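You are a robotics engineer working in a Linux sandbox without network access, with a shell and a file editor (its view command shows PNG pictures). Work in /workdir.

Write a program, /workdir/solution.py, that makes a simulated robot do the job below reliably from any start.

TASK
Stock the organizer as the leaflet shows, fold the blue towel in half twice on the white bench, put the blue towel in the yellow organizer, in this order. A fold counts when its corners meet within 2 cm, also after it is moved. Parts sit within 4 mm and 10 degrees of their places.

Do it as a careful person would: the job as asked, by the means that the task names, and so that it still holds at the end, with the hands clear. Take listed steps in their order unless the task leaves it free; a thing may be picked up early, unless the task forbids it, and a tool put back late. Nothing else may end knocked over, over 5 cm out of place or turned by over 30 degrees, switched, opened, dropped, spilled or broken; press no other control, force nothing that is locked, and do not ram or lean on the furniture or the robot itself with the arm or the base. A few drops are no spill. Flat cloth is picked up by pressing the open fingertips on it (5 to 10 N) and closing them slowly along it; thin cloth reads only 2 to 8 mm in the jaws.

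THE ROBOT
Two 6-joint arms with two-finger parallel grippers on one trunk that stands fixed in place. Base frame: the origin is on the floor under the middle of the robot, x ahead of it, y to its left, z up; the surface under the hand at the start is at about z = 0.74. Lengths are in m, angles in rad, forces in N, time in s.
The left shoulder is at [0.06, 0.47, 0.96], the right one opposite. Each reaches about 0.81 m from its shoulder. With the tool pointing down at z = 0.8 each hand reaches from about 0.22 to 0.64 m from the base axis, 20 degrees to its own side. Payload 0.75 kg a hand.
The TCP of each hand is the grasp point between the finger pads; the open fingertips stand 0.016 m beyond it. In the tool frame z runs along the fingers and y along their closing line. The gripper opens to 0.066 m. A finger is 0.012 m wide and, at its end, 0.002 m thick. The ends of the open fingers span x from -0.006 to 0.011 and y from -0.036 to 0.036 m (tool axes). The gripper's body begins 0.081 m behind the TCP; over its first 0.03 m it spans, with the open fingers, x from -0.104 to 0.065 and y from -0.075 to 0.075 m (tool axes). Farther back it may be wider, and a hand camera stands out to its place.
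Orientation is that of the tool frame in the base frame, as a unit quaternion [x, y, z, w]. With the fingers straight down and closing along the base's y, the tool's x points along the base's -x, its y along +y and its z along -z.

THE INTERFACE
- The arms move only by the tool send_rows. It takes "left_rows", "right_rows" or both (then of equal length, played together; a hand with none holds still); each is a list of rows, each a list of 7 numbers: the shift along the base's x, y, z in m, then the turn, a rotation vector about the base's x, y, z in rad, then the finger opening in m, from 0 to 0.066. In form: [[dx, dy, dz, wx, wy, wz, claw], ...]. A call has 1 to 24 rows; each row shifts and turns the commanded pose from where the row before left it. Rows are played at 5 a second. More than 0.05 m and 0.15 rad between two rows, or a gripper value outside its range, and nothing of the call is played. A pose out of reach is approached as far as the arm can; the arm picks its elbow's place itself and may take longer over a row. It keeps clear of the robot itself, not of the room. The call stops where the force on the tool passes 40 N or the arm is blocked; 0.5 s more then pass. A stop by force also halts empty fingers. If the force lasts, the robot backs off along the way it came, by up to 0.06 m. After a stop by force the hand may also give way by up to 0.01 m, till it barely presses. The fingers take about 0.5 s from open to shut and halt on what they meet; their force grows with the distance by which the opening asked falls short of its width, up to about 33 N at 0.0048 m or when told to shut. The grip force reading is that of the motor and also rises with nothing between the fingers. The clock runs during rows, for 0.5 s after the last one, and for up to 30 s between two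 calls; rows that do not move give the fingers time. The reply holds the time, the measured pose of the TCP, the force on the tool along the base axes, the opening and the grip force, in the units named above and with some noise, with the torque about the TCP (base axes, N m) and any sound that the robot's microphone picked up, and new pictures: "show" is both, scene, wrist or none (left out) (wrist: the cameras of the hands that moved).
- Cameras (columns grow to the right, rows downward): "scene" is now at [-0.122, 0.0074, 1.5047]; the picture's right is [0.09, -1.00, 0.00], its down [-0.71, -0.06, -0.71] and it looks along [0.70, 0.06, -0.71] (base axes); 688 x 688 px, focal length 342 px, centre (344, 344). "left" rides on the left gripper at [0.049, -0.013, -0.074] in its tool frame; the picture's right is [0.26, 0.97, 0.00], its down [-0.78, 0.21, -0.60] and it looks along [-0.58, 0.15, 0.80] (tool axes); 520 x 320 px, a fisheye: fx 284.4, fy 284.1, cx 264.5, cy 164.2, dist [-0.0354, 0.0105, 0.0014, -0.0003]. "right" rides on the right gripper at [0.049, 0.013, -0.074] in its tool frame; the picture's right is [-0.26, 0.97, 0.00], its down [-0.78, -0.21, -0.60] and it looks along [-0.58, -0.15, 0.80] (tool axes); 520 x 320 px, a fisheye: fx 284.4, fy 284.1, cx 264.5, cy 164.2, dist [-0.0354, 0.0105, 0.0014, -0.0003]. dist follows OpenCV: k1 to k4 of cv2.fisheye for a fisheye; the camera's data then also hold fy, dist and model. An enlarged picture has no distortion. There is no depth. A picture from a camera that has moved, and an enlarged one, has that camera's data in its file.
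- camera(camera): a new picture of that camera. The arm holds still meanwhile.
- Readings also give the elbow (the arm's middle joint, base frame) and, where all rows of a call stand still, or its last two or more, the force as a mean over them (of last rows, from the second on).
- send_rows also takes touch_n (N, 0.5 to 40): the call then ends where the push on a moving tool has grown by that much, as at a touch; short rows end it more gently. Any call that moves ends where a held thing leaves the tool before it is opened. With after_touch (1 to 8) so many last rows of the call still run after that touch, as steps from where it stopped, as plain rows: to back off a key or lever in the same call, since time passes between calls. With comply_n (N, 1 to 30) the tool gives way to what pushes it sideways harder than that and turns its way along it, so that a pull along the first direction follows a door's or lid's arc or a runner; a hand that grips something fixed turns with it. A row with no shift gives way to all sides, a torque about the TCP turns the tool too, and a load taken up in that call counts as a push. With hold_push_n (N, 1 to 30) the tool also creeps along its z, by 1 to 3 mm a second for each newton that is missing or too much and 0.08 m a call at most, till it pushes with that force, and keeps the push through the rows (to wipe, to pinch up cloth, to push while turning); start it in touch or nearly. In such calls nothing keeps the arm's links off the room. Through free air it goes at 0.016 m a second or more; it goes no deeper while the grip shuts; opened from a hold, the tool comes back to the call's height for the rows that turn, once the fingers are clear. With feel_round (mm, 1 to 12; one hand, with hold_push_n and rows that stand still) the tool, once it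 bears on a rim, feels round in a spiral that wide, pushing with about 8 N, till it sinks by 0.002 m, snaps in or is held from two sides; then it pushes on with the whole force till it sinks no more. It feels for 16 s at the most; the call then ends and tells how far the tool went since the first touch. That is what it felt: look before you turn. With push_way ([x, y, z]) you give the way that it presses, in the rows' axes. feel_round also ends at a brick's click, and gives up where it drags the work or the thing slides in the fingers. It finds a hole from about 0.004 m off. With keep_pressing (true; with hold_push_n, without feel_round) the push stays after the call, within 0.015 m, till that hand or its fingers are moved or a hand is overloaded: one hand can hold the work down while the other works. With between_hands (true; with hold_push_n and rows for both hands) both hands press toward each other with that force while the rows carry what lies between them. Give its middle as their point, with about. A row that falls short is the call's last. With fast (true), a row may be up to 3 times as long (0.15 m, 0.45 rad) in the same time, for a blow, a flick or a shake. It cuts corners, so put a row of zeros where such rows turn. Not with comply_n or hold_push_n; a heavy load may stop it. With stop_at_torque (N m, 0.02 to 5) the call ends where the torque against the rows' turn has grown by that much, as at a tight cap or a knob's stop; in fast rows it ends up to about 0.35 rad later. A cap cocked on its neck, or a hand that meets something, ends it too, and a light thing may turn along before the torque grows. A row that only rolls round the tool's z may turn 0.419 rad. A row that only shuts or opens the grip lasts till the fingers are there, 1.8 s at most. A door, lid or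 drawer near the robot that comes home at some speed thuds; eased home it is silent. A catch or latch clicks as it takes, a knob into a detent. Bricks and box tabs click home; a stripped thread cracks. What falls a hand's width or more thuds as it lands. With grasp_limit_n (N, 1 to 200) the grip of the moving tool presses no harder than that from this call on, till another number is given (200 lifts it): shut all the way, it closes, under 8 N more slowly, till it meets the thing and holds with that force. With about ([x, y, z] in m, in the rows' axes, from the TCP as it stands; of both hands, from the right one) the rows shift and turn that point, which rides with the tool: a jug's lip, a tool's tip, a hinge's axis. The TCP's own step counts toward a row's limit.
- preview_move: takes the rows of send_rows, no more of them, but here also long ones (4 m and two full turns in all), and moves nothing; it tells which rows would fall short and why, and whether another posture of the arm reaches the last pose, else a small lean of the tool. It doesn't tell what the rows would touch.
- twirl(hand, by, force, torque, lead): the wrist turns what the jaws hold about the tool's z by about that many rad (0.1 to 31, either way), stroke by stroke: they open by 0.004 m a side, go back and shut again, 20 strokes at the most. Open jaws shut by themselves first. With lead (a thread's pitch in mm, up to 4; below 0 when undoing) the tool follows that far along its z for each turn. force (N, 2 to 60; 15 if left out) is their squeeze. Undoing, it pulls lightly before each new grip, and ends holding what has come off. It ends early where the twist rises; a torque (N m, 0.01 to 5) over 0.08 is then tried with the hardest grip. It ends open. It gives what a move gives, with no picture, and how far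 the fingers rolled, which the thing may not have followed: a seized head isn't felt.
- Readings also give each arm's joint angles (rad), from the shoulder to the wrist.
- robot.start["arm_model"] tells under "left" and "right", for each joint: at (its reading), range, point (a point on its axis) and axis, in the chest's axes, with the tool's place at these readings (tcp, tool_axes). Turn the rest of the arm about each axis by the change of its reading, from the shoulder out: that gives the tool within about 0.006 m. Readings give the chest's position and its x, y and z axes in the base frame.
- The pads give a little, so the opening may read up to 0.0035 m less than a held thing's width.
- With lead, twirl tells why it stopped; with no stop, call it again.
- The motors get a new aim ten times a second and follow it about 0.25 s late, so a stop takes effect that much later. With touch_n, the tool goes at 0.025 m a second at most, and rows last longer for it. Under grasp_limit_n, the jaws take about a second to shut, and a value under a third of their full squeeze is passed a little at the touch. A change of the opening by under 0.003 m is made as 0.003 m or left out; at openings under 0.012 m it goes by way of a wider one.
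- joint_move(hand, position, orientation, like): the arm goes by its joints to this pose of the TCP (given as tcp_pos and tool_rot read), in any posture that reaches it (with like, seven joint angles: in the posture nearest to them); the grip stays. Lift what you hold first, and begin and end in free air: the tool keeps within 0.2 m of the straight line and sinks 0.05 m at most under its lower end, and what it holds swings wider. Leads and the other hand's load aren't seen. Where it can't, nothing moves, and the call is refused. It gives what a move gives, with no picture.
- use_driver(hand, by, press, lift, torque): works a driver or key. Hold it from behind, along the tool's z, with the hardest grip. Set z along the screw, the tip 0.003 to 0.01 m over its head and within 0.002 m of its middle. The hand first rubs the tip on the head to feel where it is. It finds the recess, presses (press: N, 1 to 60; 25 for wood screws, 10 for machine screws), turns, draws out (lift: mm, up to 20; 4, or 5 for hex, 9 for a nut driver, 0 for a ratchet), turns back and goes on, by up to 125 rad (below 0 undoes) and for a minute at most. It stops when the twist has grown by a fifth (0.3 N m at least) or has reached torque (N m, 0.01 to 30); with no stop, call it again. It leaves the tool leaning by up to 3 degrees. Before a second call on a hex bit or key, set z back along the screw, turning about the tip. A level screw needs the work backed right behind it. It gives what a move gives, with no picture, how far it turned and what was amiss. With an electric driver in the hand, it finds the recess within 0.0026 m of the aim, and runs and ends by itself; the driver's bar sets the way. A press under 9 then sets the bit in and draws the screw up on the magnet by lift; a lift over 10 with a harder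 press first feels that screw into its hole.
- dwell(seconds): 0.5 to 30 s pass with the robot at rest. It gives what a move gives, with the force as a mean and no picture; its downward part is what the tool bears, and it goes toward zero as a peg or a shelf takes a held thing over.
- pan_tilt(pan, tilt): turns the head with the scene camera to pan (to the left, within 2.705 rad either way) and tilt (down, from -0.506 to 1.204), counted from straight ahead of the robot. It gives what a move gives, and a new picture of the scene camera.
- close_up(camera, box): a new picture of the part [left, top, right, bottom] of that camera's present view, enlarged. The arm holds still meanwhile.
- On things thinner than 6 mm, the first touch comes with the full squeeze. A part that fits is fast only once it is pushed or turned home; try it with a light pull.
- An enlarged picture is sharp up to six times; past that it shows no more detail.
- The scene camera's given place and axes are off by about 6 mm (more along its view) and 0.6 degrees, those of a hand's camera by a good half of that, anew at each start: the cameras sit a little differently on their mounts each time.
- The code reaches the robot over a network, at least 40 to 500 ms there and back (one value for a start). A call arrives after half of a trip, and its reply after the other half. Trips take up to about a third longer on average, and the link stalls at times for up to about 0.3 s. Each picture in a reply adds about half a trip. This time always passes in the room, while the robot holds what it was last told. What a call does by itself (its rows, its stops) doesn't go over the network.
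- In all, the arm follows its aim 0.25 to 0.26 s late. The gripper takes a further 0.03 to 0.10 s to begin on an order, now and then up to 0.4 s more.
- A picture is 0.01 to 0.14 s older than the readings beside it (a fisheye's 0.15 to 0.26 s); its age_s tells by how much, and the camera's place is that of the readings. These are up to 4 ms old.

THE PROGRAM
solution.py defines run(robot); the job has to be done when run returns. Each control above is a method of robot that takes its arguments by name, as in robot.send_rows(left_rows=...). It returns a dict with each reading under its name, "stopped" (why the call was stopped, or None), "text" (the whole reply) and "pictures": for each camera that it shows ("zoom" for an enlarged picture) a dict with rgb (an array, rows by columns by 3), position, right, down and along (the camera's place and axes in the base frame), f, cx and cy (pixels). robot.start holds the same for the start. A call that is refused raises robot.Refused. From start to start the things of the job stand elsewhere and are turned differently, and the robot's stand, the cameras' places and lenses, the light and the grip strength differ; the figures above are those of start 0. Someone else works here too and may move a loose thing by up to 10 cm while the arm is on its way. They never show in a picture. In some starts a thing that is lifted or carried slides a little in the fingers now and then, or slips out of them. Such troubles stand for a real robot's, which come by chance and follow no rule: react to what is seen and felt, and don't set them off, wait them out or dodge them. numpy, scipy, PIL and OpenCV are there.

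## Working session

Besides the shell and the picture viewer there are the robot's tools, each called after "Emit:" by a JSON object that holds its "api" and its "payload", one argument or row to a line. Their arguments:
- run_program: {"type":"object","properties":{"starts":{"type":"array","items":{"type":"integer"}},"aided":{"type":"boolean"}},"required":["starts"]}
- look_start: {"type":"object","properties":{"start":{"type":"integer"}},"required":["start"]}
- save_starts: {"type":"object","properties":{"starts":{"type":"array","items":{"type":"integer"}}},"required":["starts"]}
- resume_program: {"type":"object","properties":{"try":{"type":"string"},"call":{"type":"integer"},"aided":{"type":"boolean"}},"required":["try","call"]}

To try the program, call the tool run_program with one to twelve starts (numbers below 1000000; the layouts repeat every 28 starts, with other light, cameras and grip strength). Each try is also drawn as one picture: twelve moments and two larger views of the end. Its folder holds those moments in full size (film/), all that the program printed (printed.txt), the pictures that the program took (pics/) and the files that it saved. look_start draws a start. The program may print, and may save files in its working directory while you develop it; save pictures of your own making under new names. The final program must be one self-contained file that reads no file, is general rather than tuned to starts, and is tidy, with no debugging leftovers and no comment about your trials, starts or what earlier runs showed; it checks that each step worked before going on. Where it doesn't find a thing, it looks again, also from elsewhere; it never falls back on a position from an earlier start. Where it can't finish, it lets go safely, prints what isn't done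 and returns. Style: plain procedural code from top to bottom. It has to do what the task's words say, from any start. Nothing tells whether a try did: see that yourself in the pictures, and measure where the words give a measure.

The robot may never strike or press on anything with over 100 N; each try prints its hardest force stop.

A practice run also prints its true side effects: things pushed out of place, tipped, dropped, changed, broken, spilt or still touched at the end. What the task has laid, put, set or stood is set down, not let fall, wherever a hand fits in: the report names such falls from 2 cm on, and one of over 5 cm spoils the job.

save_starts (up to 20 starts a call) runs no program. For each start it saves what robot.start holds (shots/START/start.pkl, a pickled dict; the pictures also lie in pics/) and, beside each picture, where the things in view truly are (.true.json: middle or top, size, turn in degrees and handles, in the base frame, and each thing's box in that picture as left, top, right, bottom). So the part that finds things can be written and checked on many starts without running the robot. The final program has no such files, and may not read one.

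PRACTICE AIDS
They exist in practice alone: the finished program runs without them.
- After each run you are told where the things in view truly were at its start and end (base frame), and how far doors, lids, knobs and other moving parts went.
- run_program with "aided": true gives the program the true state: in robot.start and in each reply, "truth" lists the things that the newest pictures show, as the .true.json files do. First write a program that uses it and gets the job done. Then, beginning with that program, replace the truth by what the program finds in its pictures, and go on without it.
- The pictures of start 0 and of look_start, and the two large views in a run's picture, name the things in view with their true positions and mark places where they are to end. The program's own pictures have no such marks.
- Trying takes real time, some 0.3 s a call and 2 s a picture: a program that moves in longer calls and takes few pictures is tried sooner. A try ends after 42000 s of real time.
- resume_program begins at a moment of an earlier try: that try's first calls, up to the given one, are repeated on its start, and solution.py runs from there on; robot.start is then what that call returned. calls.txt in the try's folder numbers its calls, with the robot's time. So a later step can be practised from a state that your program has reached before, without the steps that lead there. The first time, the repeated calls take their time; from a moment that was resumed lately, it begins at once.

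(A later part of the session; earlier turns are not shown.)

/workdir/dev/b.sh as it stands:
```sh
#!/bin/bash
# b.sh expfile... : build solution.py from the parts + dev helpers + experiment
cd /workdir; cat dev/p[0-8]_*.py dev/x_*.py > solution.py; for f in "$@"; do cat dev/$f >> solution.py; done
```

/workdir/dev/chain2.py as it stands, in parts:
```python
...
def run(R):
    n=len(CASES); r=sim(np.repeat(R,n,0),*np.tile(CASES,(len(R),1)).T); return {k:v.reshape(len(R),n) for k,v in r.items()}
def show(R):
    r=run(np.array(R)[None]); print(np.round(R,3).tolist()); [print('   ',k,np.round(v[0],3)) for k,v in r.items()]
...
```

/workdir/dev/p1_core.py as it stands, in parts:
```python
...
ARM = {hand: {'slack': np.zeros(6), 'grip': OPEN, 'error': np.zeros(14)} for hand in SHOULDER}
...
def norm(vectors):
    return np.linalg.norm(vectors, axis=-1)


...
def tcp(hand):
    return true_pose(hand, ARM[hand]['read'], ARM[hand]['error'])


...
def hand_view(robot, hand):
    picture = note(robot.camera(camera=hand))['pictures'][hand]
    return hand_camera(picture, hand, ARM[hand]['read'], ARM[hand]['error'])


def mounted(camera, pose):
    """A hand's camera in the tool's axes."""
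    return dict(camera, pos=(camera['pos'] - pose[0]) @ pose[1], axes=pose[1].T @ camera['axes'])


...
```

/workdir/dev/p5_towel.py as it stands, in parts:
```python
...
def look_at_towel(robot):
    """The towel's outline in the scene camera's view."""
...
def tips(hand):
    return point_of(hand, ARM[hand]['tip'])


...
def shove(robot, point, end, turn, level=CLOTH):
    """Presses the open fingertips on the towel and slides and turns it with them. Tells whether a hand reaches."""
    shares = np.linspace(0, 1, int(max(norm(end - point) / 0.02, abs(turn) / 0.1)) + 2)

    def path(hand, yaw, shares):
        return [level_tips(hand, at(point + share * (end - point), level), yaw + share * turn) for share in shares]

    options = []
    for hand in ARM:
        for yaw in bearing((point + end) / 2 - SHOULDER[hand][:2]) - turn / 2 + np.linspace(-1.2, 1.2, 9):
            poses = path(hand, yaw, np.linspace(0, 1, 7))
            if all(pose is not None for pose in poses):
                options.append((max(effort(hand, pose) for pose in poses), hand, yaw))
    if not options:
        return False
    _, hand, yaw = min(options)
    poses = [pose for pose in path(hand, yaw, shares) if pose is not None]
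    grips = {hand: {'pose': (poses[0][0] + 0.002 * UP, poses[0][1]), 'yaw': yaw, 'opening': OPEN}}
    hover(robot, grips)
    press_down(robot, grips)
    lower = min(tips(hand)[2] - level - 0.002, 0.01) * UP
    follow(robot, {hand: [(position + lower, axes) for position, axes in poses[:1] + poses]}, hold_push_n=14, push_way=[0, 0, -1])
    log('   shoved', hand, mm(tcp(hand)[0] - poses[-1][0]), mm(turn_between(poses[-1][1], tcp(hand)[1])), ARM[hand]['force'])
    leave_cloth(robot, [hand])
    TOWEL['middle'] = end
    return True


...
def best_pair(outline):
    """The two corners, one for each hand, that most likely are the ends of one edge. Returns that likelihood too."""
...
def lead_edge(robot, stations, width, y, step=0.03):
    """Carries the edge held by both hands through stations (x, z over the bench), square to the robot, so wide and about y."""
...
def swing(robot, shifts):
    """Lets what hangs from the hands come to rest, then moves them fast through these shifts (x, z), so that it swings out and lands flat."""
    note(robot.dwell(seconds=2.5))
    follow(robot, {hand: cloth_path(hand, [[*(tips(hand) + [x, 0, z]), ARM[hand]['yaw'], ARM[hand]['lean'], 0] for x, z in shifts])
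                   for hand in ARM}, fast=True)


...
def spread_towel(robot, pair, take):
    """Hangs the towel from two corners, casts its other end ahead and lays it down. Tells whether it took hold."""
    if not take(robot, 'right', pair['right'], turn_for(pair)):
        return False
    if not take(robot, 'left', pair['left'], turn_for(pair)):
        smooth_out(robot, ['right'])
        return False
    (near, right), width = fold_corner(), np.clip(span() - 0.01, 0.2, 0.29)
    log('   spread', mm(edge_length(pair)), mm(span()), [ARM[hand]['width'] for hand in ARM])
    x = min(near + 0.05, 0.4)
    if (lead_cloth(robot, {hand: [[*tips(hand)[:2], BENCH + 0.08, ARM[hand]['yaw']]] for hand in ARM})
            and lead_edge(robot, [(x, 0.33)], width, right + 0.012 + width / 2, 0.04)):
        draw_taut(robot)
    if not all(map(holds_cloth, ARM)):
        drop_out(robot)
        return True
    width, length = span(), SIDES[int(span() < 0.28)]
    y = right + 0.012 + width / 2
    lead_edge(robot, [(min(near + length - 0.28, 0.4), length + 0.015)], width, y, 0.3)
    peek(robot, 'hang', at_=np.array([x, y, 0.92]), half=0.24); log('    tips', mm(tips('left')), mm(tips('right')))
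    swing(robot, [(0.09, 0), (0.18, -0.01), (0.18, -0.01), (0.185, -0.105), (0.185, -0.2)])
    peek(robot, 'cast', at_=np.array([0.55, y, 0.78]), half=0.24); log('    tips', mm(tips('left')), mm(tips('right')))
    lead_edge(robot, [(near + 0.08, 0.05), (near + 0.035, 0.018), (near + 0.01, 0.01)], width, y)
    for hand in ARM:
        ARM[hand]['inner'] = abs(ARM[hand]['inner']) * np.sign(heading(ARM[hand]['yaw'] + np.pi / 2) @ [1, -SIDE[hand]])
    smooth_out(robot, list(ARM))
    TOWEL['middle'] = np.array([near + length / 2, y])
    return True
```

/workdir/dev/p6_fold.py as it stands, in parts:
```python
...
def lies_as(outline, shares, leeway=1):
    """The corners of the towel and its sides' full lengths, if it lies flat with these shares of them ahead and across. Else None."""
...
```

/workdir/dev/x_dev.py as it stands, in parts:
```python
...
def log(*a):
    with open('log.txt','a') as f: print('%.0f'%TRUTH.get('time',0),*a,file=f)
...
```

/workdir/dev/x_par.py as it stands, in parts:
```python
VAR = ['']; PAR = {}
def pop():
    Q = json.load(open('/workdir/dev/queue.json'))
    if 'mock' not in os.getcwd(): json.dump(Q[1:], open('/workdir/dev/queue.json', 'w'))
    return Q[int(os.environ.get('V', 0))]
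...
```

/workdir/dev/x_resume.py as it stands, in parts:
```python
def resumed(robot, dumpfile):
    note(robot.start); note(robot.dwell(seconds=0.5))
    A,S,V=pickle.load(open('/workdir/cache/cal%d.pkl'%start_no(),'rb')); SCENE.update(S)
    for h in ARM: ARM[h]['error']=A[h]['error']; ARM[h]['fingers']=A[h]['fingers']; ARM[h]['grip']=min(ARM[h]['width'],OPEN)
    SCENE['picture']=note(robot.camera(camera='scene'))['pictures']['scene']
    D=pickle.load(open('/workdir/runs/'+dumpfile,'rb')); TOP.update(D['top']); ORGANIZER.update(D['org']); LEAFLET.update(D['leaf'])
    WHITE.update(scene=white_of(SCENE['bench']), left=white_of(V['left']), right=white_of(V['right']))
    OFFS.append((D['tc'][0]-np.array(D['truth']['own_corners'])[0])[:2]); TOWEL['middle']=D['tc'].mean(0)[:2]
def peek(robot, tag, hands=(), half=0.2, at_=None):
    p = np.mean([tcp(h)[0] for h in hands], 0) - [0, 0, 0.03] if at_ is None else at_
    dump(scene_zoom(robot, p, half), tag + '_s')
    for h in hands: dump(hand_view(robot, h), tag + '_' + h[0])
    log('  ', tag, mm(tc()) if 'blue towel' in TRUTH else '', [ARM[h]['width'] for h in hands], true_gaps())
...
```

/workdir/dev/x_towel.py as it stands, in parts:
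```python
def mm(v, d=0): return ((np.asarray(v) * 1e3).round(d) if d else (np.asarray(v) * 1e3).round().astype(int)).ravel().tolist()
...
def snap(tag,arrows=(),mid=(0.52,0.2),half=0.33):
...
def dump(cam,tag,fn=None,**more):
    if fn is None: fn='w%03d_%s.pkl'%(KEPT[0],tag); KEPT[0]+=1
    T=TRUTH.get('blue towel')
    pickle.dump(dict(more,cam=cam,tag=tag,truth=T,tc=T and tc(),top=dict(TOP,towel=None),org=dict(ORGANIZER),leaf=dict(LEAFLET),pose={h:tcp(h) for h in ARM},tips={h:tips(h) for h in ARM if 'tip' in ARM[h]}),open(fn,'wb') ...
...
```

Emit:
{"api": "resume_program", "payload": {
  "try": "026_start0",
  "call": 61,
  "aided": true
}}

```text
start 0: the program ran to its end; ended at 280 s after 73 calls; force stops 0; side effects: none; picture: runs/075_start0/film.png
truly, at the start (base frame, m): yellow organizer middle [0.462, 0.026, 0.755], turned -81.0 degrees; brass pipe nipple middle [0.318, -0.196, 0.759], turned -177.0 degrees; brass pipe nipple middle [0.632, -0.241, 0.765], turned 127.0 degrees; brass pipe nipple middle [0.553, -0.187, 0.772], turned 106.0 degrees; brass pipe nipple middle [0.576, -0.286, 0.778], turned -31.0 degrees; brass pipe nipple middle [0.661, -0.173, 0.784], turned -54.0 degrees; brass pipe nipple middle [0.438, -0.279, 0.791], turned -87.0 degrees; black pipe nipple middle [0.552, -0.35, 0.759], turned -84.0 degrees; black pipe nipple middle [0.343, -0.355, 0.765], turned -179.0 degrees; black pipe nipple middle [0.451, -0.177, 0.772], turned -65.0 degrees; black pipe nipple middle [0.296, -0.277, 0.778], turned 66.0 degrees; black pipe nipple middle [0.35, -0.257, 0.784], turned 119.0 degrees; black pipe nipple middle [0.504, -0.215, 0.791], turned 176.0 degrees; blue towel middle [0.475, 0.37, 0.755], its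 own corners [[0.439, 0.372, 0.741], [0.402, 0.289, 0.764], [0.508, 0.244, 0.741], [0.585, 0.468, 0.741]], 36% lying open; white bench top [0.595, 0.215, 0.74], turned -90.0 degrees; yellow organizer top [0.516, 0.034, 0.744], turned -81.0 degrees
truly, at the end (base frame, m): yellow organizer middle [0.509, -0.238, 0.755], turned -81.0 degrees; brass pipe nipple middle [0.318, -0.196, 0.759], turned -177.0 degrees; brass pipe nipple middle [0.654, -0.355, 0.765], turned 128.0 degrees; brass pipe nipple middle [0.58, -0.367, 0.772], turned 111.0 degrees; brass pipe nipple middle [0.601, -0.364, 0.778], turned -8.0 degrees; brass pipe nipple middle [0.694, -0.348, 0.784], turned -63.0 degrees; brass pipe nipple middle [0.456, -0.387, 0.791], turned -92.0 degrees; black pipe nipple middle [0.557, -0.373, 0.759], turned -83.0 degrees; black pipe nipple middle [0.341, -0.359, 0.765], turned 176.0 degrees; black pipe nipple middle [0.485, -0.386, 0.772], turned -69.0 degrees; black pipe nipple middle [0.296, -0.277, 0.778], turned 66.0 degrees; black pipe nipple middle [0.374, -0.403, 0.784], turned 113.0 degrees; black pipe nipple middle [0.532, -0.378, 0.791], turned 171.0 degrees; blue towel middle [0.436, 0.166, 0.741], its own corners [[0.263, 0.308, 0.747], [0.279, 0.019, 0.741], [0.578, 0.024, 0.741], [0.562, 0.321, 0.741]], 95% lying open; white bench top [0.595, 0.215, 0.74], turned -90.0 degrees; yellow organizer top [0.564, -0.229, 0.744], turned -81.0 degrees
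```

```bash
cd /workdir; ls runs/075_start0; cat runs/075_start0/log.txt | cut -c1-220; cat dev/mm.py; cat dev/x_resume.py; cat dev/x_towel.py
```

```text
calls.txt
film
film.png
log.txt
pics
printed.txt
solution.py
top00.pkl
top00.png
top01.pkl
top01.png
w000_hang_s.pkl
w001_cast_s.pkl
w002_hang_s.pkl
w003_cast_s.pkl
144 VARIANT a:way=1
144    fit [1, 1] ([300, 332, 295, 242], [1, 18, 2, 14], [37], [281, 27])
150    nip right seen [4, -4] effort 0.00 c1[-5,1,-1]
153     down ([0, 0, -2], [1, -1, 2])
162     closed ('right', 0.0025, 'c1[-4,1,1]')
164    nip left seen [-5, -4] effort 0.00 c0[-3,2,-1]
167     down ([0, -1, -1], [-6, -1, -3])
176     closed ('left', 0.0018, 'c0[-1,0,6]')
176    spread [288] [269] [0.0018, 0.0025]
181      part [267] [8] [ 11.9 -10.7   5.5]
182      part [263] [-4] [-9.1  5.6 -4.6]
183    hang [352, 287, 1093, 352, 20, 1086, 396, 5, 775, 368, 291, 770] [] 
183     tips [353, 285, 1088] [353, 21, 1084]
188    cast [538, 290, 893, 535, 27, 881, 658, 3, 741, 621, 293, 741] [] 
188     tips [540, 288, 890] [537, 24, 883]
204 TOP 0 laid 0.96 [280, 299, 744, 293, 12, 741, 588, 3, 741, 563, 296, 741]
204    fit [1, 1] ([295, 318, 292, 312], [14, 1, 2, 4], [2], [280, 6])
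204 False
204    pinch right effort 0.06 c1[2,-3,-1]
211     down ([0, 5, -1], [13, -4, 0])
216     closed ('right', 0.0, 'c1[-34,-29,-3]')
225    nip right seen [-12, 5] effort 0.00 c1[-1,-4,-1]
228     down ([0, 1, -2], [3, -9, -5])
230   STOP row 4 (right hand): the held thing left the tool; the commanded pose is [-4.6, -2.3, -1.9] [-1.2, -1.4, 1.6]
237     closed ('right', 0.0025, 'c1[-1,-4,2]')
237    pinch left effort 0.00 c0[-9,0,2]
243     down ([2, 0, -1], [-5, 0, 7])
248     closed ('left', 0.0022, 'c0[-24,22,12]')
248    spread [286] [246] [0.0022, 0.0025]
253      part [244] [13] [11.7 -8.8  5.4]
254      part [253] [9] [ 11.  -13.1   6.2]
255      part [262] [8] [ 11.  -16.2   7. ]
257      part [258] [-3] [-9.4  3.  -7.9]
258    hang [328, 303, 1100, 354, 21, 1084, 365, 26, 780, 358, 319, 803] [] 
258     tips [353, 280, 1087] [353, 21, 1085]
263    cast [513, 304, 898, 539, 23, 875, 654, 28, 741, 635, 318, 741] [] 
263     tips [538, 282, 888] [538, 18, 879]
279 TOP 1 laid 0.95 [272, 304, 747, 288, 15, 741, 587, 20, 741, 571, 317, 741]
279    fit [1, 1] ([295, 314, 293, 312], [7, 1, 2, 1], [2], [286, 10])
279 False
# mm.py RUN cols size pattern... : montage of raw dumps, e.g. 0:hang_s 4:half:1
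import sys,glob,pickle,cv2,numpy as np
sys.path.insert(0,'/workdir/dev')
exec(open('/workdir/dev/p1_core.py').read())
run,cols,size=sys.argv[1],int(sys.argv[2]),int(sys.argv[3]); ims=[]
for spec in sys.argv[4:]:
    s,tag,*k=spec.split(':'); F=sorted(glob.glob(f'/workdir/runs/{run}_start{s}/w*_{tag}.pkl')) if not tag.isdigit() else [f'/workdir/runs/{run}_start{s}/top{int(tag):02d}.pkl']
    for i,f in enumerate(F):
        if k and str(i) not in k[0].split(','): continue
        D=pickle.load(open(f,'rb')); c=D['cam']; im=c['rgb'][...,::-1].copy(); sc=size/max(im.shape[:2])
        im=cv2.resize(im,None,fx=sc,fy=sc,interpolation=cv2.INTER_AREA)
        if D.get('tc') is not None:
            for j,p in enumerate(D['tc']):
                u=tuple(int(v) for v in project(c,p)*sc); cv2.circle(im,u,2,(0,0,255),1); cv2.putText(im,str(j),(u[0]+3,u[1]),0,0.4,(0,0,255),1)
        cv2.putText(im,f'{s} {tag} {i}',(3,14),0,0.5,(0,255,0),1); ims.append(im)
H=max(i.shape[0] for i in ims); ims=[cv2.copyMakeBorder(i,0,H-i.shape[0],0,size-i.shape[1],0) for i in ims]
ims+=[ims[0]*0]*(-len(ims)%cols)
cv2.imwrite('/workdir/view/a.png',np.vstack([np.hstack(ims[i:i+cols]) for i in range(0,len(ims),cols)]))

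def resumed(robot, dumpfile):
    note(robot.start); note(robot.dwell(seconds=0.5))
    A,S,V=pickle.load(open('/workdir/cache/cal%d.pkl'%start_no(),'rb')); SCENE.update(S)
    for h in ARM: ARM[h]['error']=A[h]['error']; ARM[h]['fingers']=A[h]['fingers']; ARM[h]['grip']=min(ARM[h]['width'],OPEN)
    SCENE['picture']=note(robot.camera(camera='scene'))['pictures']['scene']
    D=pickle.load(open('/workdir/runs/'+dumpfile,'rb')); TOP.update(D['top']); ORGANIZER.update(D['org']); LEAFLET.update(D['leaf'])
    WHITE.update(scene=white_of(SCENE['bench']), left=white_of(V['left']), right=white_of(V['right']))
    OFFS.append((D['tc'][0]-np.array(D['truth']['own_corners'])[0])[:2]); TOWEL['middle']=D['tc'].mean(0)[:2]
def peek(robot, tag, hands=(), half=0.2, at_=None):
    p = np.mean([tcp(h)[0] for h in hands], 0) - [0, 0, 0.03] if at_ is None else at_
    dump(scene_zoom(robot, p, half), tag + '_s')
    for h in hands: dump(hand_view(robot, h), tag + '_' + h[0])
    log('  ', tag, mm(tc()) if 'blue towel' in TRUTH else '', [ARM[h]['width'] for h in hands], true_gaps())
def tell(robot, corner, tag, hands):
    def rel(p): return str(mm((p[:2] - corner[:2]) @ rot_z(corner[2])[:2, :2]) + mm(p[2] - BENCH)).replace(' ', '')
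    dump(scene_zoom(robot, on_organizer((-0.06, -0.07), CLOTH + 0.02, corner), 0.17), tag + '_s')
    for h in hands: dump(hand_view(robot, h), tag + '_' + h[0])
    log('      ' + tag, *[rel(tips(h)) for h in ARM if 'tip' in ARM[h]], '|', *[rel(p) for p in (tc() if 'blue towel' in TRUTH else [])])
def spread4():
    if 'blue towel' not in TRUTH: return ''
    T = tc(); return 'MAX %d' % (1e3 * norm(T[:, None] - T).max())
def from_above(robot, outline, tag, hand='left'):
    middle = at(box_of(outline)[0], CLOTH); yaw = bearing(middle - SHOULDER[hand]); axes = tool(yaw, -0.3)
    mount = ARM[hand]['camera']; position = middle + [0, 0, 0.27] - 0.08 * at(heading(yaw), 0) - axes @ mount['pos']
    while not reaches(hand, position, axes) and position[0] > 0.2:
        position = position - 0.01 * at(heading(yaw), 0); axes = rot(-0.035 * at(heading(yaw + np.pi / 2), 0)) @ axes
    move(robot, hand, position, axes, 0.048, grip=OPEN); dump(hand_view(robot, hand), tag + '_above')
def look_away(robot): robot.pan_tilt(pan=0.0, tilt=-0.5)

def mm(v, d=0): return ((np.asarray(v) * 1e3).round(d) if d else (np.asarray(v) * 1e3).round().astype(int)).ravel().tolist()
OFFS = []
def tc(): return corners() + (at(np.median(OFFS, 0), 0) if OFFS else 0)
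def learn_offset(outline):
    C = outline_corners(outline)
    for p in corners():
        c = min(C, key=lambda c: norm(c['point'] - p[:2]))
        if p[2] < 0.7425 and abs(c['angle'] - 1.57) < 0.3 and norm(c['point'] - p[:2]) < 0.018: OFFS.append(c['point'] - 0.001 * c['inward'] - p[:2])
def nearest_true(p):
    if 'blue towel' not in TRUTH: return ''
    k = np.argmin(norm(tc() - p)); return 'c%d%s' % (k, str(mm(tc()[k] - p)).replace(' ', ''))
def true_gaps():
    if 'blue towel' not in TRUTH: return ''
    T = tc(); return ' '.join('%d-%d%s' % (j, i, str(mm(T[j] - T[i])).replace(' ', '')) for i in range(4) for j in range(4) if (T[i][2], i) < (T[j][2], j) and norm(T[i] - T[j]) < 0.07)
def snap(tag,arrows=(),mid=(0.52,0.2),half=0.33):
    cam=TOWEL['camera']; g=level_grid(mid,half,0.001,0.743); im=sample(cam,g)[::-1,::-1,::-1].copy()
    px=lambda q:(int((mid[1]+half-q[1])*1e3),int((mid[0]+half-q[0])*1e3)); T=TRUTH.get('blue towel')
    for k,p in enumerate(tc() if T else []):
        u=px(on_level(cam['pos'],unit(p-cam['pos']),0.743))
        cv2.circle(im,u,3,(0,0,255),1); cv2.putText(im,'%d:%d'%(k,round((p[2]-0.74)*1e3)),(u[0]+5,u[1]),0,0.7,(0,0,255),2)
    for a,b in arrows: cv2.arrowedLine(im,px(a),px(b),(0,160,0),2,tipLength=0.08)
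    cv2.putText(im,'s%d.%d %s'%(start_no(),SHOT[0],tag),(5,36),0,1.2,(0,100,0),3)
    cv2.imwrite('top%02d.png'%SHOT[0],im); dump(cam,tag,'top%02d.pkl'%SHOT[0]); SHOT[0]+=1
    log('TOP',SHOT[0]-1,tag,T and T['lies_open'],T and mm(tc()))
def dump(cam,tag,fn=None,**more):
    if fn is None: fn='w%03d_%s.pkl'%(KEPT[0],tag); KEPT[0]+=1
    T=TRUTH.get('blue towel')
    pickle.dump(dict(more,cam=cam,tag=tag,truth=T,tc=T and tc(),top=dict(TOP,towel=None),org=dict(ORGANIZER),leaf=dict(LEAFLET),pose={h:tcp(h) for h in ARM},tips={h:tips(h) for h in ARM if 'tip' in ARM[h]}),open(fn,'wb'))
def wide(robot, tag, z=0.9):
    cam = scene_zoom(robot, at(fold_corner() + [0.07, 0.16], z), 0.25); dump(cam, tag); log('  ', tag, mm(tc()) if 'blue towel' in TRUTH else '', [ARM[h]['width'] for h in ARM], true_gaps())
```

```bash
cd /workdir; python3 dev/mm.py 075 3 500 0:hang_s:0 0:cast_s:0 0:0 0:hang_s:1 0:cast_s:1 0:1
```

```text
(no output)
```

View /workdir/view/a.png

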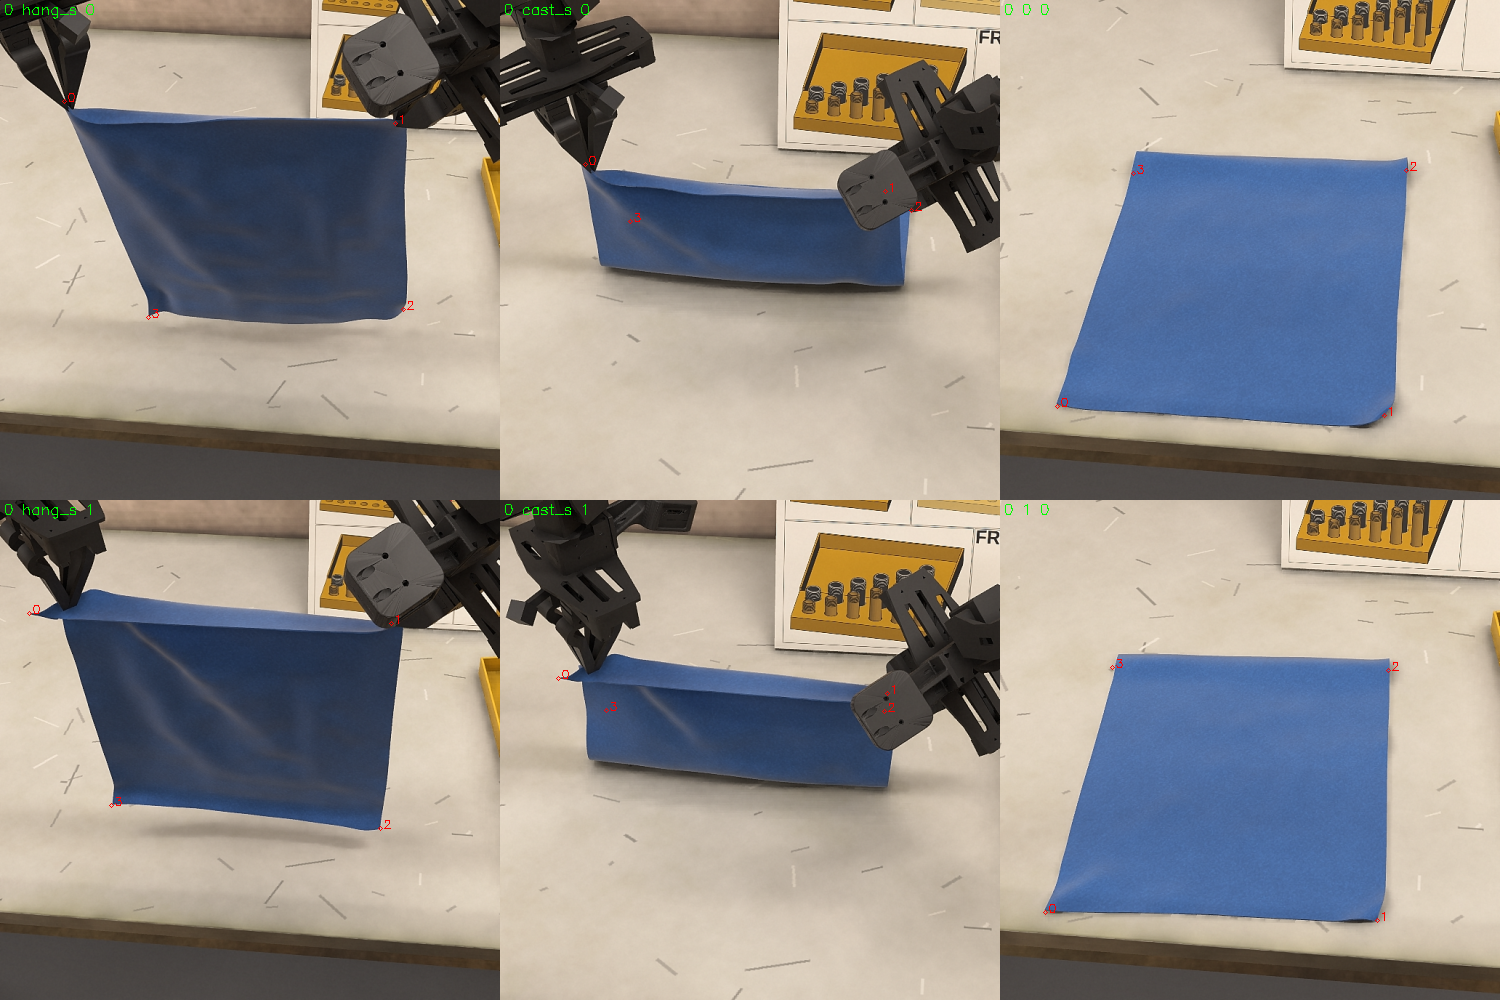

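```bash
cd /workdir; cat dev/chain2.py; sed -n 1,60p dev/copt.py; grep -n "fast" -A3 runs/075_start0/calls.txt | cut -c1-400 | head -20
```

```text
import numpy as np, sys
def sim(R,L,c,drag,mu=0.3,N=12):
    # R: (B,K,2) cumulative hand shifts
    B,K,_=R.shape; l=(L/N)[:,None,None]; p=np.zeros((B,N+1,2)); p[...,1]=(L+c)[:,None]-l[:,0]*np.arange(N+1); v=0*p; dt=0.004
    aim=np.concatenate([0*R[:,:1],R],1)+p[:,:1]; h=p[:,0].copy(); h2=h.copy(); first=np.full((B,4),np.nan); far=np.zeros(B); hand=np.zeros(B)
    for t in np.arange(0,0.2*K+0.7,dt):
        s=np.clip((t-0.1)/0.2,0,K-1e-9); k=int(s); a=aim[:,k]+(s-k)*(aim[:,k+1]-aim[:,k]); h2+=(a-h2)*dt/0.075; h+=(h2-h)*dt/0.075
        v[...,1]-=9.81*dt; v*=1-drag[:,None,None]*dt; q=p+v*dt; q[:,0]=h
        for it in range(14):
            for o in (0,1):
                d=q[:,o+1::2]-q[:,o:-1:2]; n=np.linalg.norm(d,axis=2,keepdims=True); e=d/n*(n-l)/2*1.5; q[:,o:-1:2]+=e; q[:,o+1::2]-=e; q[:,0]=h
        pen=np.maximum(-q[...,1],0); new=pen.any(1)&np.isnan(first[:,0]); d=q[:,-1]-q[:,-3]
        first[new]=np.c_[np.degrees(np.arctan2(d[:,0],-d[:,1])),v[:,-1],q[:,-1,0]][new]
        q[...,1]+=pen; q[...,0]-=np.clip(q[...,0]-p[...,0],-mu*pen,mu*pen); v=(q-p)/dt; p=q; far=np.maximum(far,p[:,-1,0]); hand=np.maximum(hand,h[:,0])
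    seg=np.diff(p,axis=1); lying=p[:,1:,1]<0.004; lying=lying[:,1:]&lying[:,:-1]; slack=((l[:,0]-seg[:,1:,0])*lying).sum(1)
    return dict(ang=first[:,0],vx=first[:,1],vz=first[:,2],tip=p[:,-1,0],far=far,slack=slack,lying=lying.sum(1)*l[:,0,0],hand=hand)
CASES=np.array([(.30,.05,.5),(.30,.05,2.5),(.26,.05,1.),(.28,.075,1.),(.31,.035,1.)])
def run(R):
    n=len(CASES); r=sim(np.repeat(R,n,0),*np.tile(CASES,(len(R),1)).T); return {k:v.reshape(len(R),n) for k,v in r.items()}
def show(R):
    r=run(np.array(R)[None]); print(np.round(R,3).tolist()); [print('   ',k,np.round(v[0],3)) for k,v in r.items()]
if __name__=='__main__':
    show([(.06,0),(.12,0),(.06,-.04),(.01,-.12),(-.03,-.18)])
    rng=np.random.default_rng(0)
    for target in (.2,.28):
        m=np.array([(.06,0),(.12,0),(.12,-.03),(.1,-.12),(.05,-.2),(.0,-.22)]); s=np.full(m.shape,.03)
        for g in range(9):
            R=m+s*rng.standard_normal((150,)+m.shape); R[...,1]=np.clip(R[...,1],-.27,0); R[...,0]=np.clip(R[...,0],-.1,.12-.25*R[...,1]); r=run(R)
            step=np.linalg.norm(np.diff(np.concatenate([0*R[:,:1],R],1),axis=1),axis=2)
            cost=(np.abs(r['tip']-target)+3*r['slack']+.002*np.maximum(55-np.nan_to_num(r['ang']),0)+.08*np.maximum(np.nan_to_num(r['vx'],nan=2)+.1,0)+np.maximum(.06-r['lying'],0)+.5*(r['far']-r['tip'])).mean(1)+3*np.maximum(step-.1,0).sum(1)
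            o=np.argsort(cost)[:15]; m=R[o].mean(0); s=R[o].std(0)+.003
        print(target,cost[o[0]]); show(m)
from cloth import *
import pickle,multiprocessing as mp,time
nrm=lambda v:np.linalg.norm(v,axis=-1)
ENS=[{'Lb': 0.0216, 'mub': 0.5499, 'muc': 1.0128, 'shear': 0.1714, 'yld': 11.6668, 'elas': 0.0541, 'drag': 1.973, 'bd': 0.0038, 'comp': 1.0, 'dcomp': 0.0094}, {'Lb': 0.0087, 'mub': 0.3779, 'muc': 0.9002, 'shear': 0.0488, 'yld': 7.5511, 'elas': 0.0355, 'drag': 1.5924, 'bd': 0.01, 'comp': 0.0319, 'dcomp': 0.0833}, {'Lb': 0.0073, 'mub': 0.3294, 'muc': 0.934, 'shear': 0.8303, 'yld': 400.0, 'elas': 0.0621, 'drag': 0.5473, 'bd': 0.01, 'comp': 0.0797, 'dcomp': 0.0208}, {'Lb': 0.0201, 'mub': 0.4194, 'muc': 0.6746, 'shear': 0.0312, 'yld': 17.4866, 'elas': 0.0374, 'drag': 1.3287, 'bd': 0.0033, 'comp': 0.2989, 'dcomp': 0.0328}, {'Lb': 0.0057, 'mub': 0.4093, 'muc': 1.2562, 'shear': 0.3686, 'yld': 19.6386, 'elas': 0.0317, 'drag': 2.9445, 'bd': 0.0033, 'comp': 1.0, 'dcomp': 0.0745}, {'Lb': 0.0076, 'mub': 0.3627, 'muc': 1.2668, 'shear': 0.4212, 'yld': 400.0, 'elas': 0.0608, 'drag': 0.947, 'bd': 0.0025, 'comp': 0.0205, 'dcomp': 0.0445}, {'Lb': 0.0091, 'mub': 0.5029, 'muc': 1.071, 'shear': 0.5889, 'yld': 10.2589, 'elas': 0.0423, 'drag': 2.3624, 'bd': 0.01, 'comp': 0.5093, 'dcomp': 0.2081}, {'Lb': 0.0174, 'mub': 0.3595, 'muc': 0.8749, 'shear': 1.0, 'yld': 14.9787, 'elas': 0.0799, 'drag': 1.412, 'bd': 0.0091, 'comp': 0.1371, 'dcomp': 0.0184}]
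CL={}
def cloth(seed,swap=False):
    r=np.random.RandomState(seed); key=(seed%2,swap)
    if key not in CL: n=[(22,20),(18,16)][seed%2]; CL[key]=Cloth(*(n[::-1] if swap else n),size=(0.297,0.333) if swap else (0.333,0.297))
    c=CL[key]; p=dict(ENS[seed//2%len(ENS)])
    for k in('Lb','mub','muc'): p[k]*=np.exp(0.08*r.randn())
    c.set(**p); c.flat(); c.H0[:]=(0.03*r.randn(len(c.H0)))[:,None]; c.wait(0.1); c.rs=r; c.ims=None; c.lo,c.hi=c.x.min(0),c.x.max(0); return c
def go(c,pts,v=0.14,rest=18):
    p=np.vstack([c.x[c.pins[0]],pts]); s=np.r_[0,np.cumsum(nrm(np.diff(p,axis=0)))]; t=np.linspace(0,s[-1],max(int(s[-1]/v*100),8))
    q=np.stack([np.interp(t,s,p[:,k]) for k in range(3)],1); g=q[0].copy(); off=c.x[c.pins]-g
    for r in np.vstack([q,np.repeat(q[-1:],rest,0)]): g+=(r-g)*0.15; c.step(g+off)
    c.lo,c.hi=np.minimum(c.lo,c.x.min(0)),np.maximum(c.hi,c.x.max(0))
    if c.ims is not None: c.ims.append(c.draw(size=170,mid=(0.04,0),half=0.26,el=1.0))
def drop(c,text=''):
    c.pin([]); c.wait(0.3)
    if c.ims is not None: c.ims.append(c.draw(size=170,mid=(0.04,0),half=0.26,el=1.45,text=text))
def frame(c,j,o):
    P=c.x[c.cor,:2]; ey=(P[o]-P[j])/nrm(P[o]-P[j]); ex=np.array([ey[1],-ey[0]])*(1 if j==1 else -1)
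    return np.r_[P[j]+0.002*c.rs.randn(2),0],np.array([[*ex,0],[*ey,0],[0,0,1]])
def clearance(c,k):
    """how far the nip at corner k is from other cloth (negative: over it), and the height of the corner's cloth"""
    i=c.cor[k]; g=nrm(c.U-c.U[i]); near=(g<0.04)&(g>0); inward=c.x[near,:2].mean(0)-c.x[i,:2]; inward/=nrm(inward)+1e-9
    pts=c.x[i,:2]+np.outer([-0.018,0,0.018],inward); other=g>0.075
    d=nrm(c.x[other,None,:2]-pts).min()
    cover=np.maximum(0.016-nrm(c.x[other,None,:2]-(c.x[i,:2]+np.outer(np.arange(-0.07,0.02,0.01),inward))).min(0),0).sum()
    return d,cover,c.x[near,2].max()
def nip_cost(c,k):
    d,cover,h=clearance(c,k); return 1e3*(2*max(0.022-d,0)+0.5*cover*(d<0.014)+max(h-0.014,0))
def mirror(c):
    X=c.x.reshape(c.nx,c.ny,3); return 1e3*nrm((X-X[::-1])[...,:2]).mean()
def gaps(c): P=c.x[c.cor]; return 1e3*nrm(P[[0,3],:2]-P[[1,2],:2])
def cma(f,x0,sd,gens,name,pop=24,procs=2):
    n=len(x0); mu=pop//2; w=np.log(mu+.5)-np.log(np.arange(1,mu+1)); w/=w.sum(); me=1/(w**2).sum(); m=np.zeros(n); C=np.eye(n); sg=1.; pc=np.zeros(n); ps=np.zeros(n)
    cc=4/(n+4); cs=(me+2)/(n+me+5); c1=2/((n+1.3)**2+me); cm=min(1-c1,4*(me-2+1/me)/((n+2)**2+me)); r=np.random.RandomState(1)
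    with mp.Pool(procs) as p:
        for g in range(gens):
            e,B=np.linalg.eigh(C); Z=r.randn(pop//2,n); Z=np.vstack([Z,-Z]); Y=Z*np.sqrt(e)@B.T
            L=np.nan_to_num(np.array(p.starmap(f,[(x0+sd*(m+sg*y),g*5+1000) for y in Y])),nan=1e4); o=np.argsort(L)[:mu]; y=w@Y[o]; m=m+sg*y
            ps=(1-cs)*ps+np.sqrt(cs*(2-cs)*me)*(B@(w@Z[o])); pc=(1-cc)*pc+np.sqrt(cc*(2-cc)*me)*y
            C=(1-c1-cm)*C+c1*np.outer(pc,pc)+cm*(Y[o].T*w)@Y[o]; sg=max(sg*np.exp(cs/(1+cs)*(nrm(ps)/np.sqrt(n)-1)*0.7),0.3)
            print(g,'best %.1f med %.1f sg %.2f'%(L.min(),np.median(L),sg),flush=True); pickle.dump(x0+sd*m,open('/workdir/cache/%s.pkl'%name,'wb'))
    print(np.round((x0+sd*m)*1e3).astype(int).tolist())
```

```bash
cd /workdir; cat > dev/chain3.py <<'E'
from chain2 import *
show([(0.09, 0), (0.18, -0.01), (0.18, -0.01), (0.185, -0.105), (0.185, -0.2)])
rng=np.random.default_rng(int(sys.argv[1])); stroke=float(sys.argv[2]); target=float(sys.argv[3])
m=np.array([(.1,0),(stroke,-.02),(stroke,-.1),(stroke-.05,-.2),(stroke-.1,-.26)]); s=np.full(m.shape,.035)
for g in range(10):
    R=m+s*rng.standard_normal((120,)+m.shape); R[...,1]=np.clip(R[...,1],-.28,0.0); R[...,0]=np.clip(R[...,0],-.1,stroke-.1*R[...,1]); r=run(R)
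    step=np.linalg.norm(np.diff(np.concatenate([0*R[:,:1],R],1),axis=1),axis=2)
    cost=(np.abs(r['tip']-target)+3*r['slack']+.004*np.maximum(88-np.nan_to_num(r['ang']),0)+.1*np.maximum(np.nan_to_num(r['vx'],nan=2)+.25,0)+np.maximum(.1-r['lying'],0)+2*np.maximum(r['far']-target-.05,0)).mean(1)+5*np.maximum(step-.135,0).sum(1)
    o=np.argsort(cost)[:12]; m=R[o].mean(0); s=R[o].std(0)+.003
print(stroke,target,cost[o[0]]); show(m)
E
cd dev; (timeout 500 python3 chain3.py 0 0.18 0.28 > /tmp/c1.txt &  timeout 500 python3 chain3.py 1 0.24 0.33 > /tmp/c2.txt; wait); cat /tmp/c1.txt; tail -10 /tmp/c2.txt; grep -n "dwell\|fast" ../runs/075_start0/calls.txt | cut -c1-160
```

```text
[[0.09, 0.0], [0.18, -0.01], [0.18, -0.01], [0.185, -0.105], [0.185, -0.2]]
    ang [36.113 28.225 34.26  27.834 38.036]
    vx [-0.287  0.066 -0.281 -0.405 -0.023]
    vz [-0.644 -0.429 -0.612 -0.662 -0.482]
    tip [0.301 0.28  0.281 0.272 0.314]
    far [0.325 0.282 0.3   0.306 0.319]
    slack [-0.  0.  0.  0.  0.]
    lying [0.125 0.1   0.13  0.117 0.155]
    hand [0.185 0.185 0.185 0.185 0.185]
0.18 0.28 0.0896731868550156
[[0.096, -0.023], [0.181, -0.014], [0.065, -0.071], [0.113, -0.188], [0.065, -0.204]]
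    ang [89.27  59.839 85.495 80.659 83.241]
    vx [-0.543 -0.027 -0.508 -0.62  -0.322]
    vz [-1.036 -0.334 -0.964 -1.119 -0.657]
    tip [0.234 0.232 0.218 0.204 0.25 ]
    far [0.286 0.241 0.265 0.27  0.275]
    slack [-0. -0.  0. -0. -0.]
    lying [0.15  0.15  0.152 0.117 0.155]
    hand [0.145 0.145 0.145 0.145 0.145]
0.24 0.33 0.0296537441401023
[[0.114, -0.021], [0.24, -0.01], [0.129, -0.068], [0.182, -0.186], [0.133, -0.219]]
    ang [101.006  77.529  95.61   87.281  97.997]
    vx [-0.509 -0.146 -0.5   -0.625 -0.344]
    vz [-1.291 -0.546 -1.203 -1.378 -0.912]
    tip [0.317 0.308 0.299 0.288 0.332]
    far [0.367 0.315 0.343 0.349 0.356]
    slack [-0. -0. -0. -0. -0.]
    lying [0.15  0.15  0.152 0.14  0.181]
    hand [0.194 0.194 0.194 0.194 0.194]
49:49 126.6 s dwell
62:62 143.8 s dwell
83:83 186.7 s dwell
123:123 261.2 s dwell
```

```bash
cd /workdir; tail -3 runs/075_start0/calls.txt; python3 - <<'E'
s=open('dev/p5_towel.py').read()
a=s.index("    lead_edge(robot, [(min(near + length - 0.28, 0.4), length + 0.015)]"); b=s.index("    for hand in ARM:\n        ARM[hand]['inner'] = abs")
s=s[:a]+'''    x = min(near + length - 0.29, 0.37)
    lead_edge(robot, [(x, length + 0.015)], width, y, 0.3)
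    peek(robot, 'hang', at_=np.array([x, y, 0.92]), half=0.24); log('    tips', mm(tips('left')), mm(tips('right')))
    swing(robot, PAR.get('cast', [(0.114, -0.02), (0.24, -0.01), (0.13, -0.07), (0.18, -0.185), (0.135, -0.22)]))
    peek(robot, 'cast', at_=np.array([0.55, y, 0.78]), half=0.24); log('    tips', mm(tips('left')), mm(tips('right')))
    near = min(near, x + 0.3 - length)
    lead_edge(robot, [(near + 0.08, 0.05), (near + 0.035, 0.018), (near + 0.01, 0.01)], width, y)
'''+s[b:]
open('dev/p5_towel.py','w').write(s)
s=open('dev/x_towel.py').read()
s=s.replace("pickle.dump(dict(more,cam=cam,","pickle.dump(dict(more,arm={h:{k:v for k,v in ARM[h].items() if k in ('tip','yaw','lean','pitch','inner','grip','slack')} for h in ARM},cam=cam,")
open('dev/x_towel.py','w').write(s)
E
cat > dev/e38.py <<'E'

def run(robot):
    v = VAR[0] = pop(); resumed(robot, '075_start0/top01.pkl'); log('VARIANT', v); PAR.update(eval('dict(%s)' % v.split(':')[1]))
    for h in ARM: ARM[h]['camera'] = mounted(hand_view(robot, h), tcp(h))
    outline = look_at_towel(robot); lies_as(outline, [1, 1])
    for take in (take_top_corner, take_corner):
        spread_towel(robot, best_pair(outline)[1], take)
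        outline = look_at_towel(robot); snap('laid'); log(lies_as(outline, [1, 1]) is not None)
E
echo '["a:way=1"]' > dev/queue.json; dev/b.sh e38.py; grep -n "^def follow" -A32 dev/p1_core.py; grep -n "^def send" -A45 dev/p1_core.py
```

```text
132 274.3 s send_rows
133 279.1 s send_rows
134 279.3 s close_up
276:def follow(robot, paths, grip=None, **options):
277-    """Moves each hand through its true poses, with the command leading the joints by their friction."""
278-    count = max(map(len, paths.values()))
279-    commands, grips = {}, {}
280-    for hand, path in paths.items():
281-        arm = ARM[hand]
282-        q = inverse(hand, *arm['read'])
283-        commands[hand] = [forward(hand, q + lead(q, arm['slack']))]
284-        for pose in path + path[-1:] * (count - len(path)):
285-            before, q = q, read_joints(hand, pose)
286-            arm['slack'] = np.clip(arm['slack'] + (q - before) / 0.0015, -1, 1)
287-            commands[hand].append(forward(hand, q + lead(q, arm['slack'])))
288-        grips[hand] = np.broadcast_to(arm['grip'] if grip is None else grip, count)
289-    return send(robot, commands, grips, **options)
290-
291-
292-def move(robot, hand, position, axes, step=0.035, **options):
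293-    return follow(robot, {hand: line(hand, tcp(hand), (np.array(position, float), axes), step)}, **options)
294-
295-
296-def move_through(robot, hand, poses, step=0.035, **options):
297-    path = [tcp(hand)]
298-    for pose in poses:
299-        path += line(hand, path[-1], pose, step)
300-    return follow(robot, {hand: path[1:]}, **options)
301-
302-
303-def settle(robot, hand, position, axes, within=0.0015, tries=3):
304-    """Corrects what is left of a move."""
305-    for _ in range(tries):
306-        if norm(tcp(hand)[0] - position) < within:
307-            break
308-        move(robot, hand, position, axes)
255:def send(robot, commands, grips, **options):
256-    """Plays each hand's list of command poses, the first of which is where its command stands."""
257-    rows = {hand: [] for hand in commands}
258-    for k in range(1, len(next(iter(commands.values())))):
259-        steps = {hand: np.r_[poses[k][0] - poses[k - 1][0], turn_between(poses[k - 1][1], poses[k][1])]
260-                 for hand, poses in commands.items()}
261-        parts = int(max(max(norm(s[:3]) / 0.049, norm(s[3:]) / 0.147) for s in steps.values()) / (3 if 'fast' in options else 1)) + 1
262-        for hand, step in steps.items():
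263-            rows[hand] += [[*map(float, step / parts), float(grips[hand][k - 1])]] * parts
264-    count = len(next(iter(rows.values())))
265-    for first in range(0, count, 24):
266-        asked = {hand + '_rows': rows[hand][first:first + 24] for hand in rows}
267-        asked.update({name: value for name, value in options.items() if name != 'show' or first + 24 >= count})
268-        reply = note(robot.send_rows(**asked))
269-        for hand in rows:
270-            ARM[hand]['grip'] = asked[hand + '_rows'][-1][6]
271-        if reply['stopped']:
272-            break
273-    return reply
274-
275-
276-def follow(robot, paths, grip=None, **options):
277-    """Moves each hand through its true poses, with the command leading the joints by their friction."""
278-    count = max(map(len, paths.values()))
279-    commands, grips = {}, {}
280-    for hand, path in paths.items():
281-        arm = ARM[hand]
282-        q = inverse(hand, *arm['read'])
283-        commands[hand] = [forward(hand, q + lead(q, arm['slack']))]
284-        for pose in path + path[-1:] * (count - len(path)):
285-            before, q = q, read_joints(hand, pose)
286-            arm['slack'] = np.clip(arm['slack'] + (q - before) / 0.0015, -1, 1)
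287-            commands[hand].append(forward(hand, q + lead(q, arm['slack'])))
288-        grips[hand] = np.broadcast_to(arm['grip'] if grip is None else grip, count)
289-    return send(robot, commands, grips, **options)
290-
291-
292-def move(robot, hand, position, axes, step=0.035, **options):
293-    return follow(robot, {hand: line(hand, tcp(hand), (np.array(position, float), axes), step)}, **options)
294-
295-
296-def move_through(robot, hand, poses, step=0.035, **options):
297-    path = [tcp(hand)]
298-    for pose in poses:
299-        path += line(hand, path[-1], pose, step)
300-    return follow(robot, {hand: path[1:]}, **options)
```

Emit:
{"api": "resume_program", "payload": {
  "try": "075_start0",
  "call": 134,
  "aided": true
}}

```text
start 0: the program ran to its end; ended at 400 s after 62 calls; force stops 0; side effects: none; picture: runs/076_start0/film.png
truly, at the start (base frame, m): yellow organizer middle [0.462, 0.026, 0.755], turned -81.0 degrees; brass pipe nipple middle [0.318, -0.196, 0.759], turned -177.0 degrees; brass pipe nipple middle [0.632, -0.241, 0.765], turned 127.0 degrees; brass pipe nipple middle [0.553, -0.187, 0.772], turned 106.0 degrees; brass pipe nipple middle [0.576, -0.286, 0.778], turned -31.0 degrees; brass pipe nipple middle [0.661, -0.173, 0.784], turned -54.0 degrees; brass pipe nipple middle [0.438, -0.279, 0.791], turned -87.0 degrees; black pipe nipple middle [0.552, -0.35, 0.759], turned -84.0 degrees; black pipe nipple middle [0.343, -0.355, 0.765], turned -179.0 degrees; black pipe nipple middle [0.451, -0.177, 0.772], turned -65.0 degrees; black pipe nipple middle [0.296, -0.277, 0.778], turned 66.0 degrees; black pipe nipple middle [0.35, -0.257, 0.784], turned 119.0 degrees; black pipe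 nipple middle [0.504, -0.215, 0.791], turned 176.0 degrees; blue towel middle [0.475, 0.37, 0.755], its own corners [[0.439, 0.372, 0.741], [0.402, 0.289, 0.764], [0.508, 0.244, 0.741], [0.585, 0.468, 0.741]], 36% lying open; white bench top [0.595, 0.215, 0.74], turned -90.0 degrees; yellow organizer top [0.516, 0.034, 0.744], turned -81.0 degrees
truly, at the end (base frame, m): yellow organizer middle [0.509, -0.238, 0.755], turned -81.0 degrees; brass pipe nipple middle [0.318, -0.196, 0.759], turned -177.0 degrees; brass pipe nipple middle [0.654, -0.355, 0.765], turned 128.0 degrees; brass pipe nipple middle [0.58, -0.367, 0.772], turned 111.0 degrees; brass pipe nipple middle [0.601, -0.364, 0.778], turned -8.0 degrees; brass pipe nipple middle [0.694, -0.348, 0.784], turned -63.0 degrees; brass pipe nipple middle [0.456, -0.387, 0.791], turned -92.0 degrees; black pipe nipple middle [0.557, -0.373, 0.759], turned -83.0 degrees; black pipe nipple middle [0.341, -0.359, 0.765], turned 176.0 degrees; black pipe nipple middle [0.485, -0.386, 0.772], turned -69.0 degrees; black pipe nipple middle [0.296, -0.277, 0.778], turned 66.0 degrees; black pipe nipple middle [0.374, -0.403, 0.784], turned 113.0 degrees; black pipe nipple middle [0.532, -0.378, 0.791], turned 171.0 degrees; blue towel middle [0.403, 0.156, 0.743], its own corners [[0.267, 0.305, 0.751], [0.272, 0.019, 0.741], [0.529, 0.005, 0.741], [0.527, 0.299, 0.741]], 77% lying open; white bench top [0.595, 0.215, 0.74], turned -90.0 degrees; yellow organizer top [0.564, -0.229, 0.744], turned -81.0 degrees
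```

```bash
cd /workdir; cut -c1-200 runs/076_start0/log.txt | grep -v "down\|part"; python3 dev/mm.py 076 3 450 0:hang_s:0 0:cast_s:0 0:0 0:hang_s:1 0:cast_s:1 0:1; grep -A2 dwell runs/076_start0/calls.txt | tail -8; ls runs/076_start0/pics | head -5
```

```text
281 VARIANT a:way=1
281    fit [1, 1] ([295, 315, 293, 312], [7, 1, 2, 1], [2], [286, 10])
281    pinch right effort 0.06 c1[-1,-2,-1]
294     closed ('right', 0.0022, 'c1[-24,-20,4]')
294    pinch left effort 0.00 c0[-16,-18,0]
304     closed ('left', 0.0022, 'c0[-26,18,13]')
304    spread [290] [223] [0.0022, 0.0022]
312    hang [318, 268, 1101, 322, 3, 1079, 317, 3, 787, 353, 293, 808] [] 
312     tips [342, 246, 1088] [345, 21, 1085]
318    cast [448, 264, 879, 448, 2, 855, 575, -24, 741, 600, 269, 741] [] 
318     tips [474, 243, 865] [475, 14, 863]
329 TOP 0 laid 0.91 [266, 248, 746, 304, -35, 741, 577, -25, 741, 599, 269, 741]
329    fit [1, 1] ([291, 277, 295, 334], [0, 5, 10, 12], [8], [304, -27])
329 False
334    nip right seen [3, -2] effort 0.00 c1[-3,-1,-1]
345     closed ('right', 0.0025, 'c1[-3,0,1]')
351    nip left seen [-7, -3] effort 0.00 c0[-7,-8,5]
362     closed ('left', 0.002, 'c0[-4,-2,14]')
362    spread [285] [272] [0.002, 0.0025]
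371    hang [343, 298, 1100, 342, 21, 1086, 349, 1, 779, 327, 292, 766] [] 
371     tips [343, 296, 1086] [343, 22, 1083]
377    cast [476, 299, 876, 474, 22, 865, 539, 0, 741, 537, 294, 741] [] 
377     tips [478, 297, 863] [477, 20, 865]
387   SLOW 5.8 time: 387.2 | left_tcp_pos: [0.2977, 0.3072, 0.7605] | left_tool_rot: [0.946, 0.324, -0.009, -0.03] | left_wrist_force: [-5.6, 2.7, 4.3] | left_mean force: [-6.26, 3.43, 4.12] | left_mo
400 TOP 1 laid 0.77 [275, 301, 751, 280, 15, 741, 537, 1, 741, 535, 295, 741]
400    fit [1, 1] ([282, 260, 293, 258], [1, 8, 1, 3], [6], [281, 21])
400 False
--
157 316.1 s dwell
158 318.2 s send_rows
159 318.5 s close_up
--
183 374.2 s dwell
184 376.6 s send_rows
185 376.9 s close_up
166_zoom.json
166_zoom.png
168_scene.json
168_scene.png
169_left.json
```

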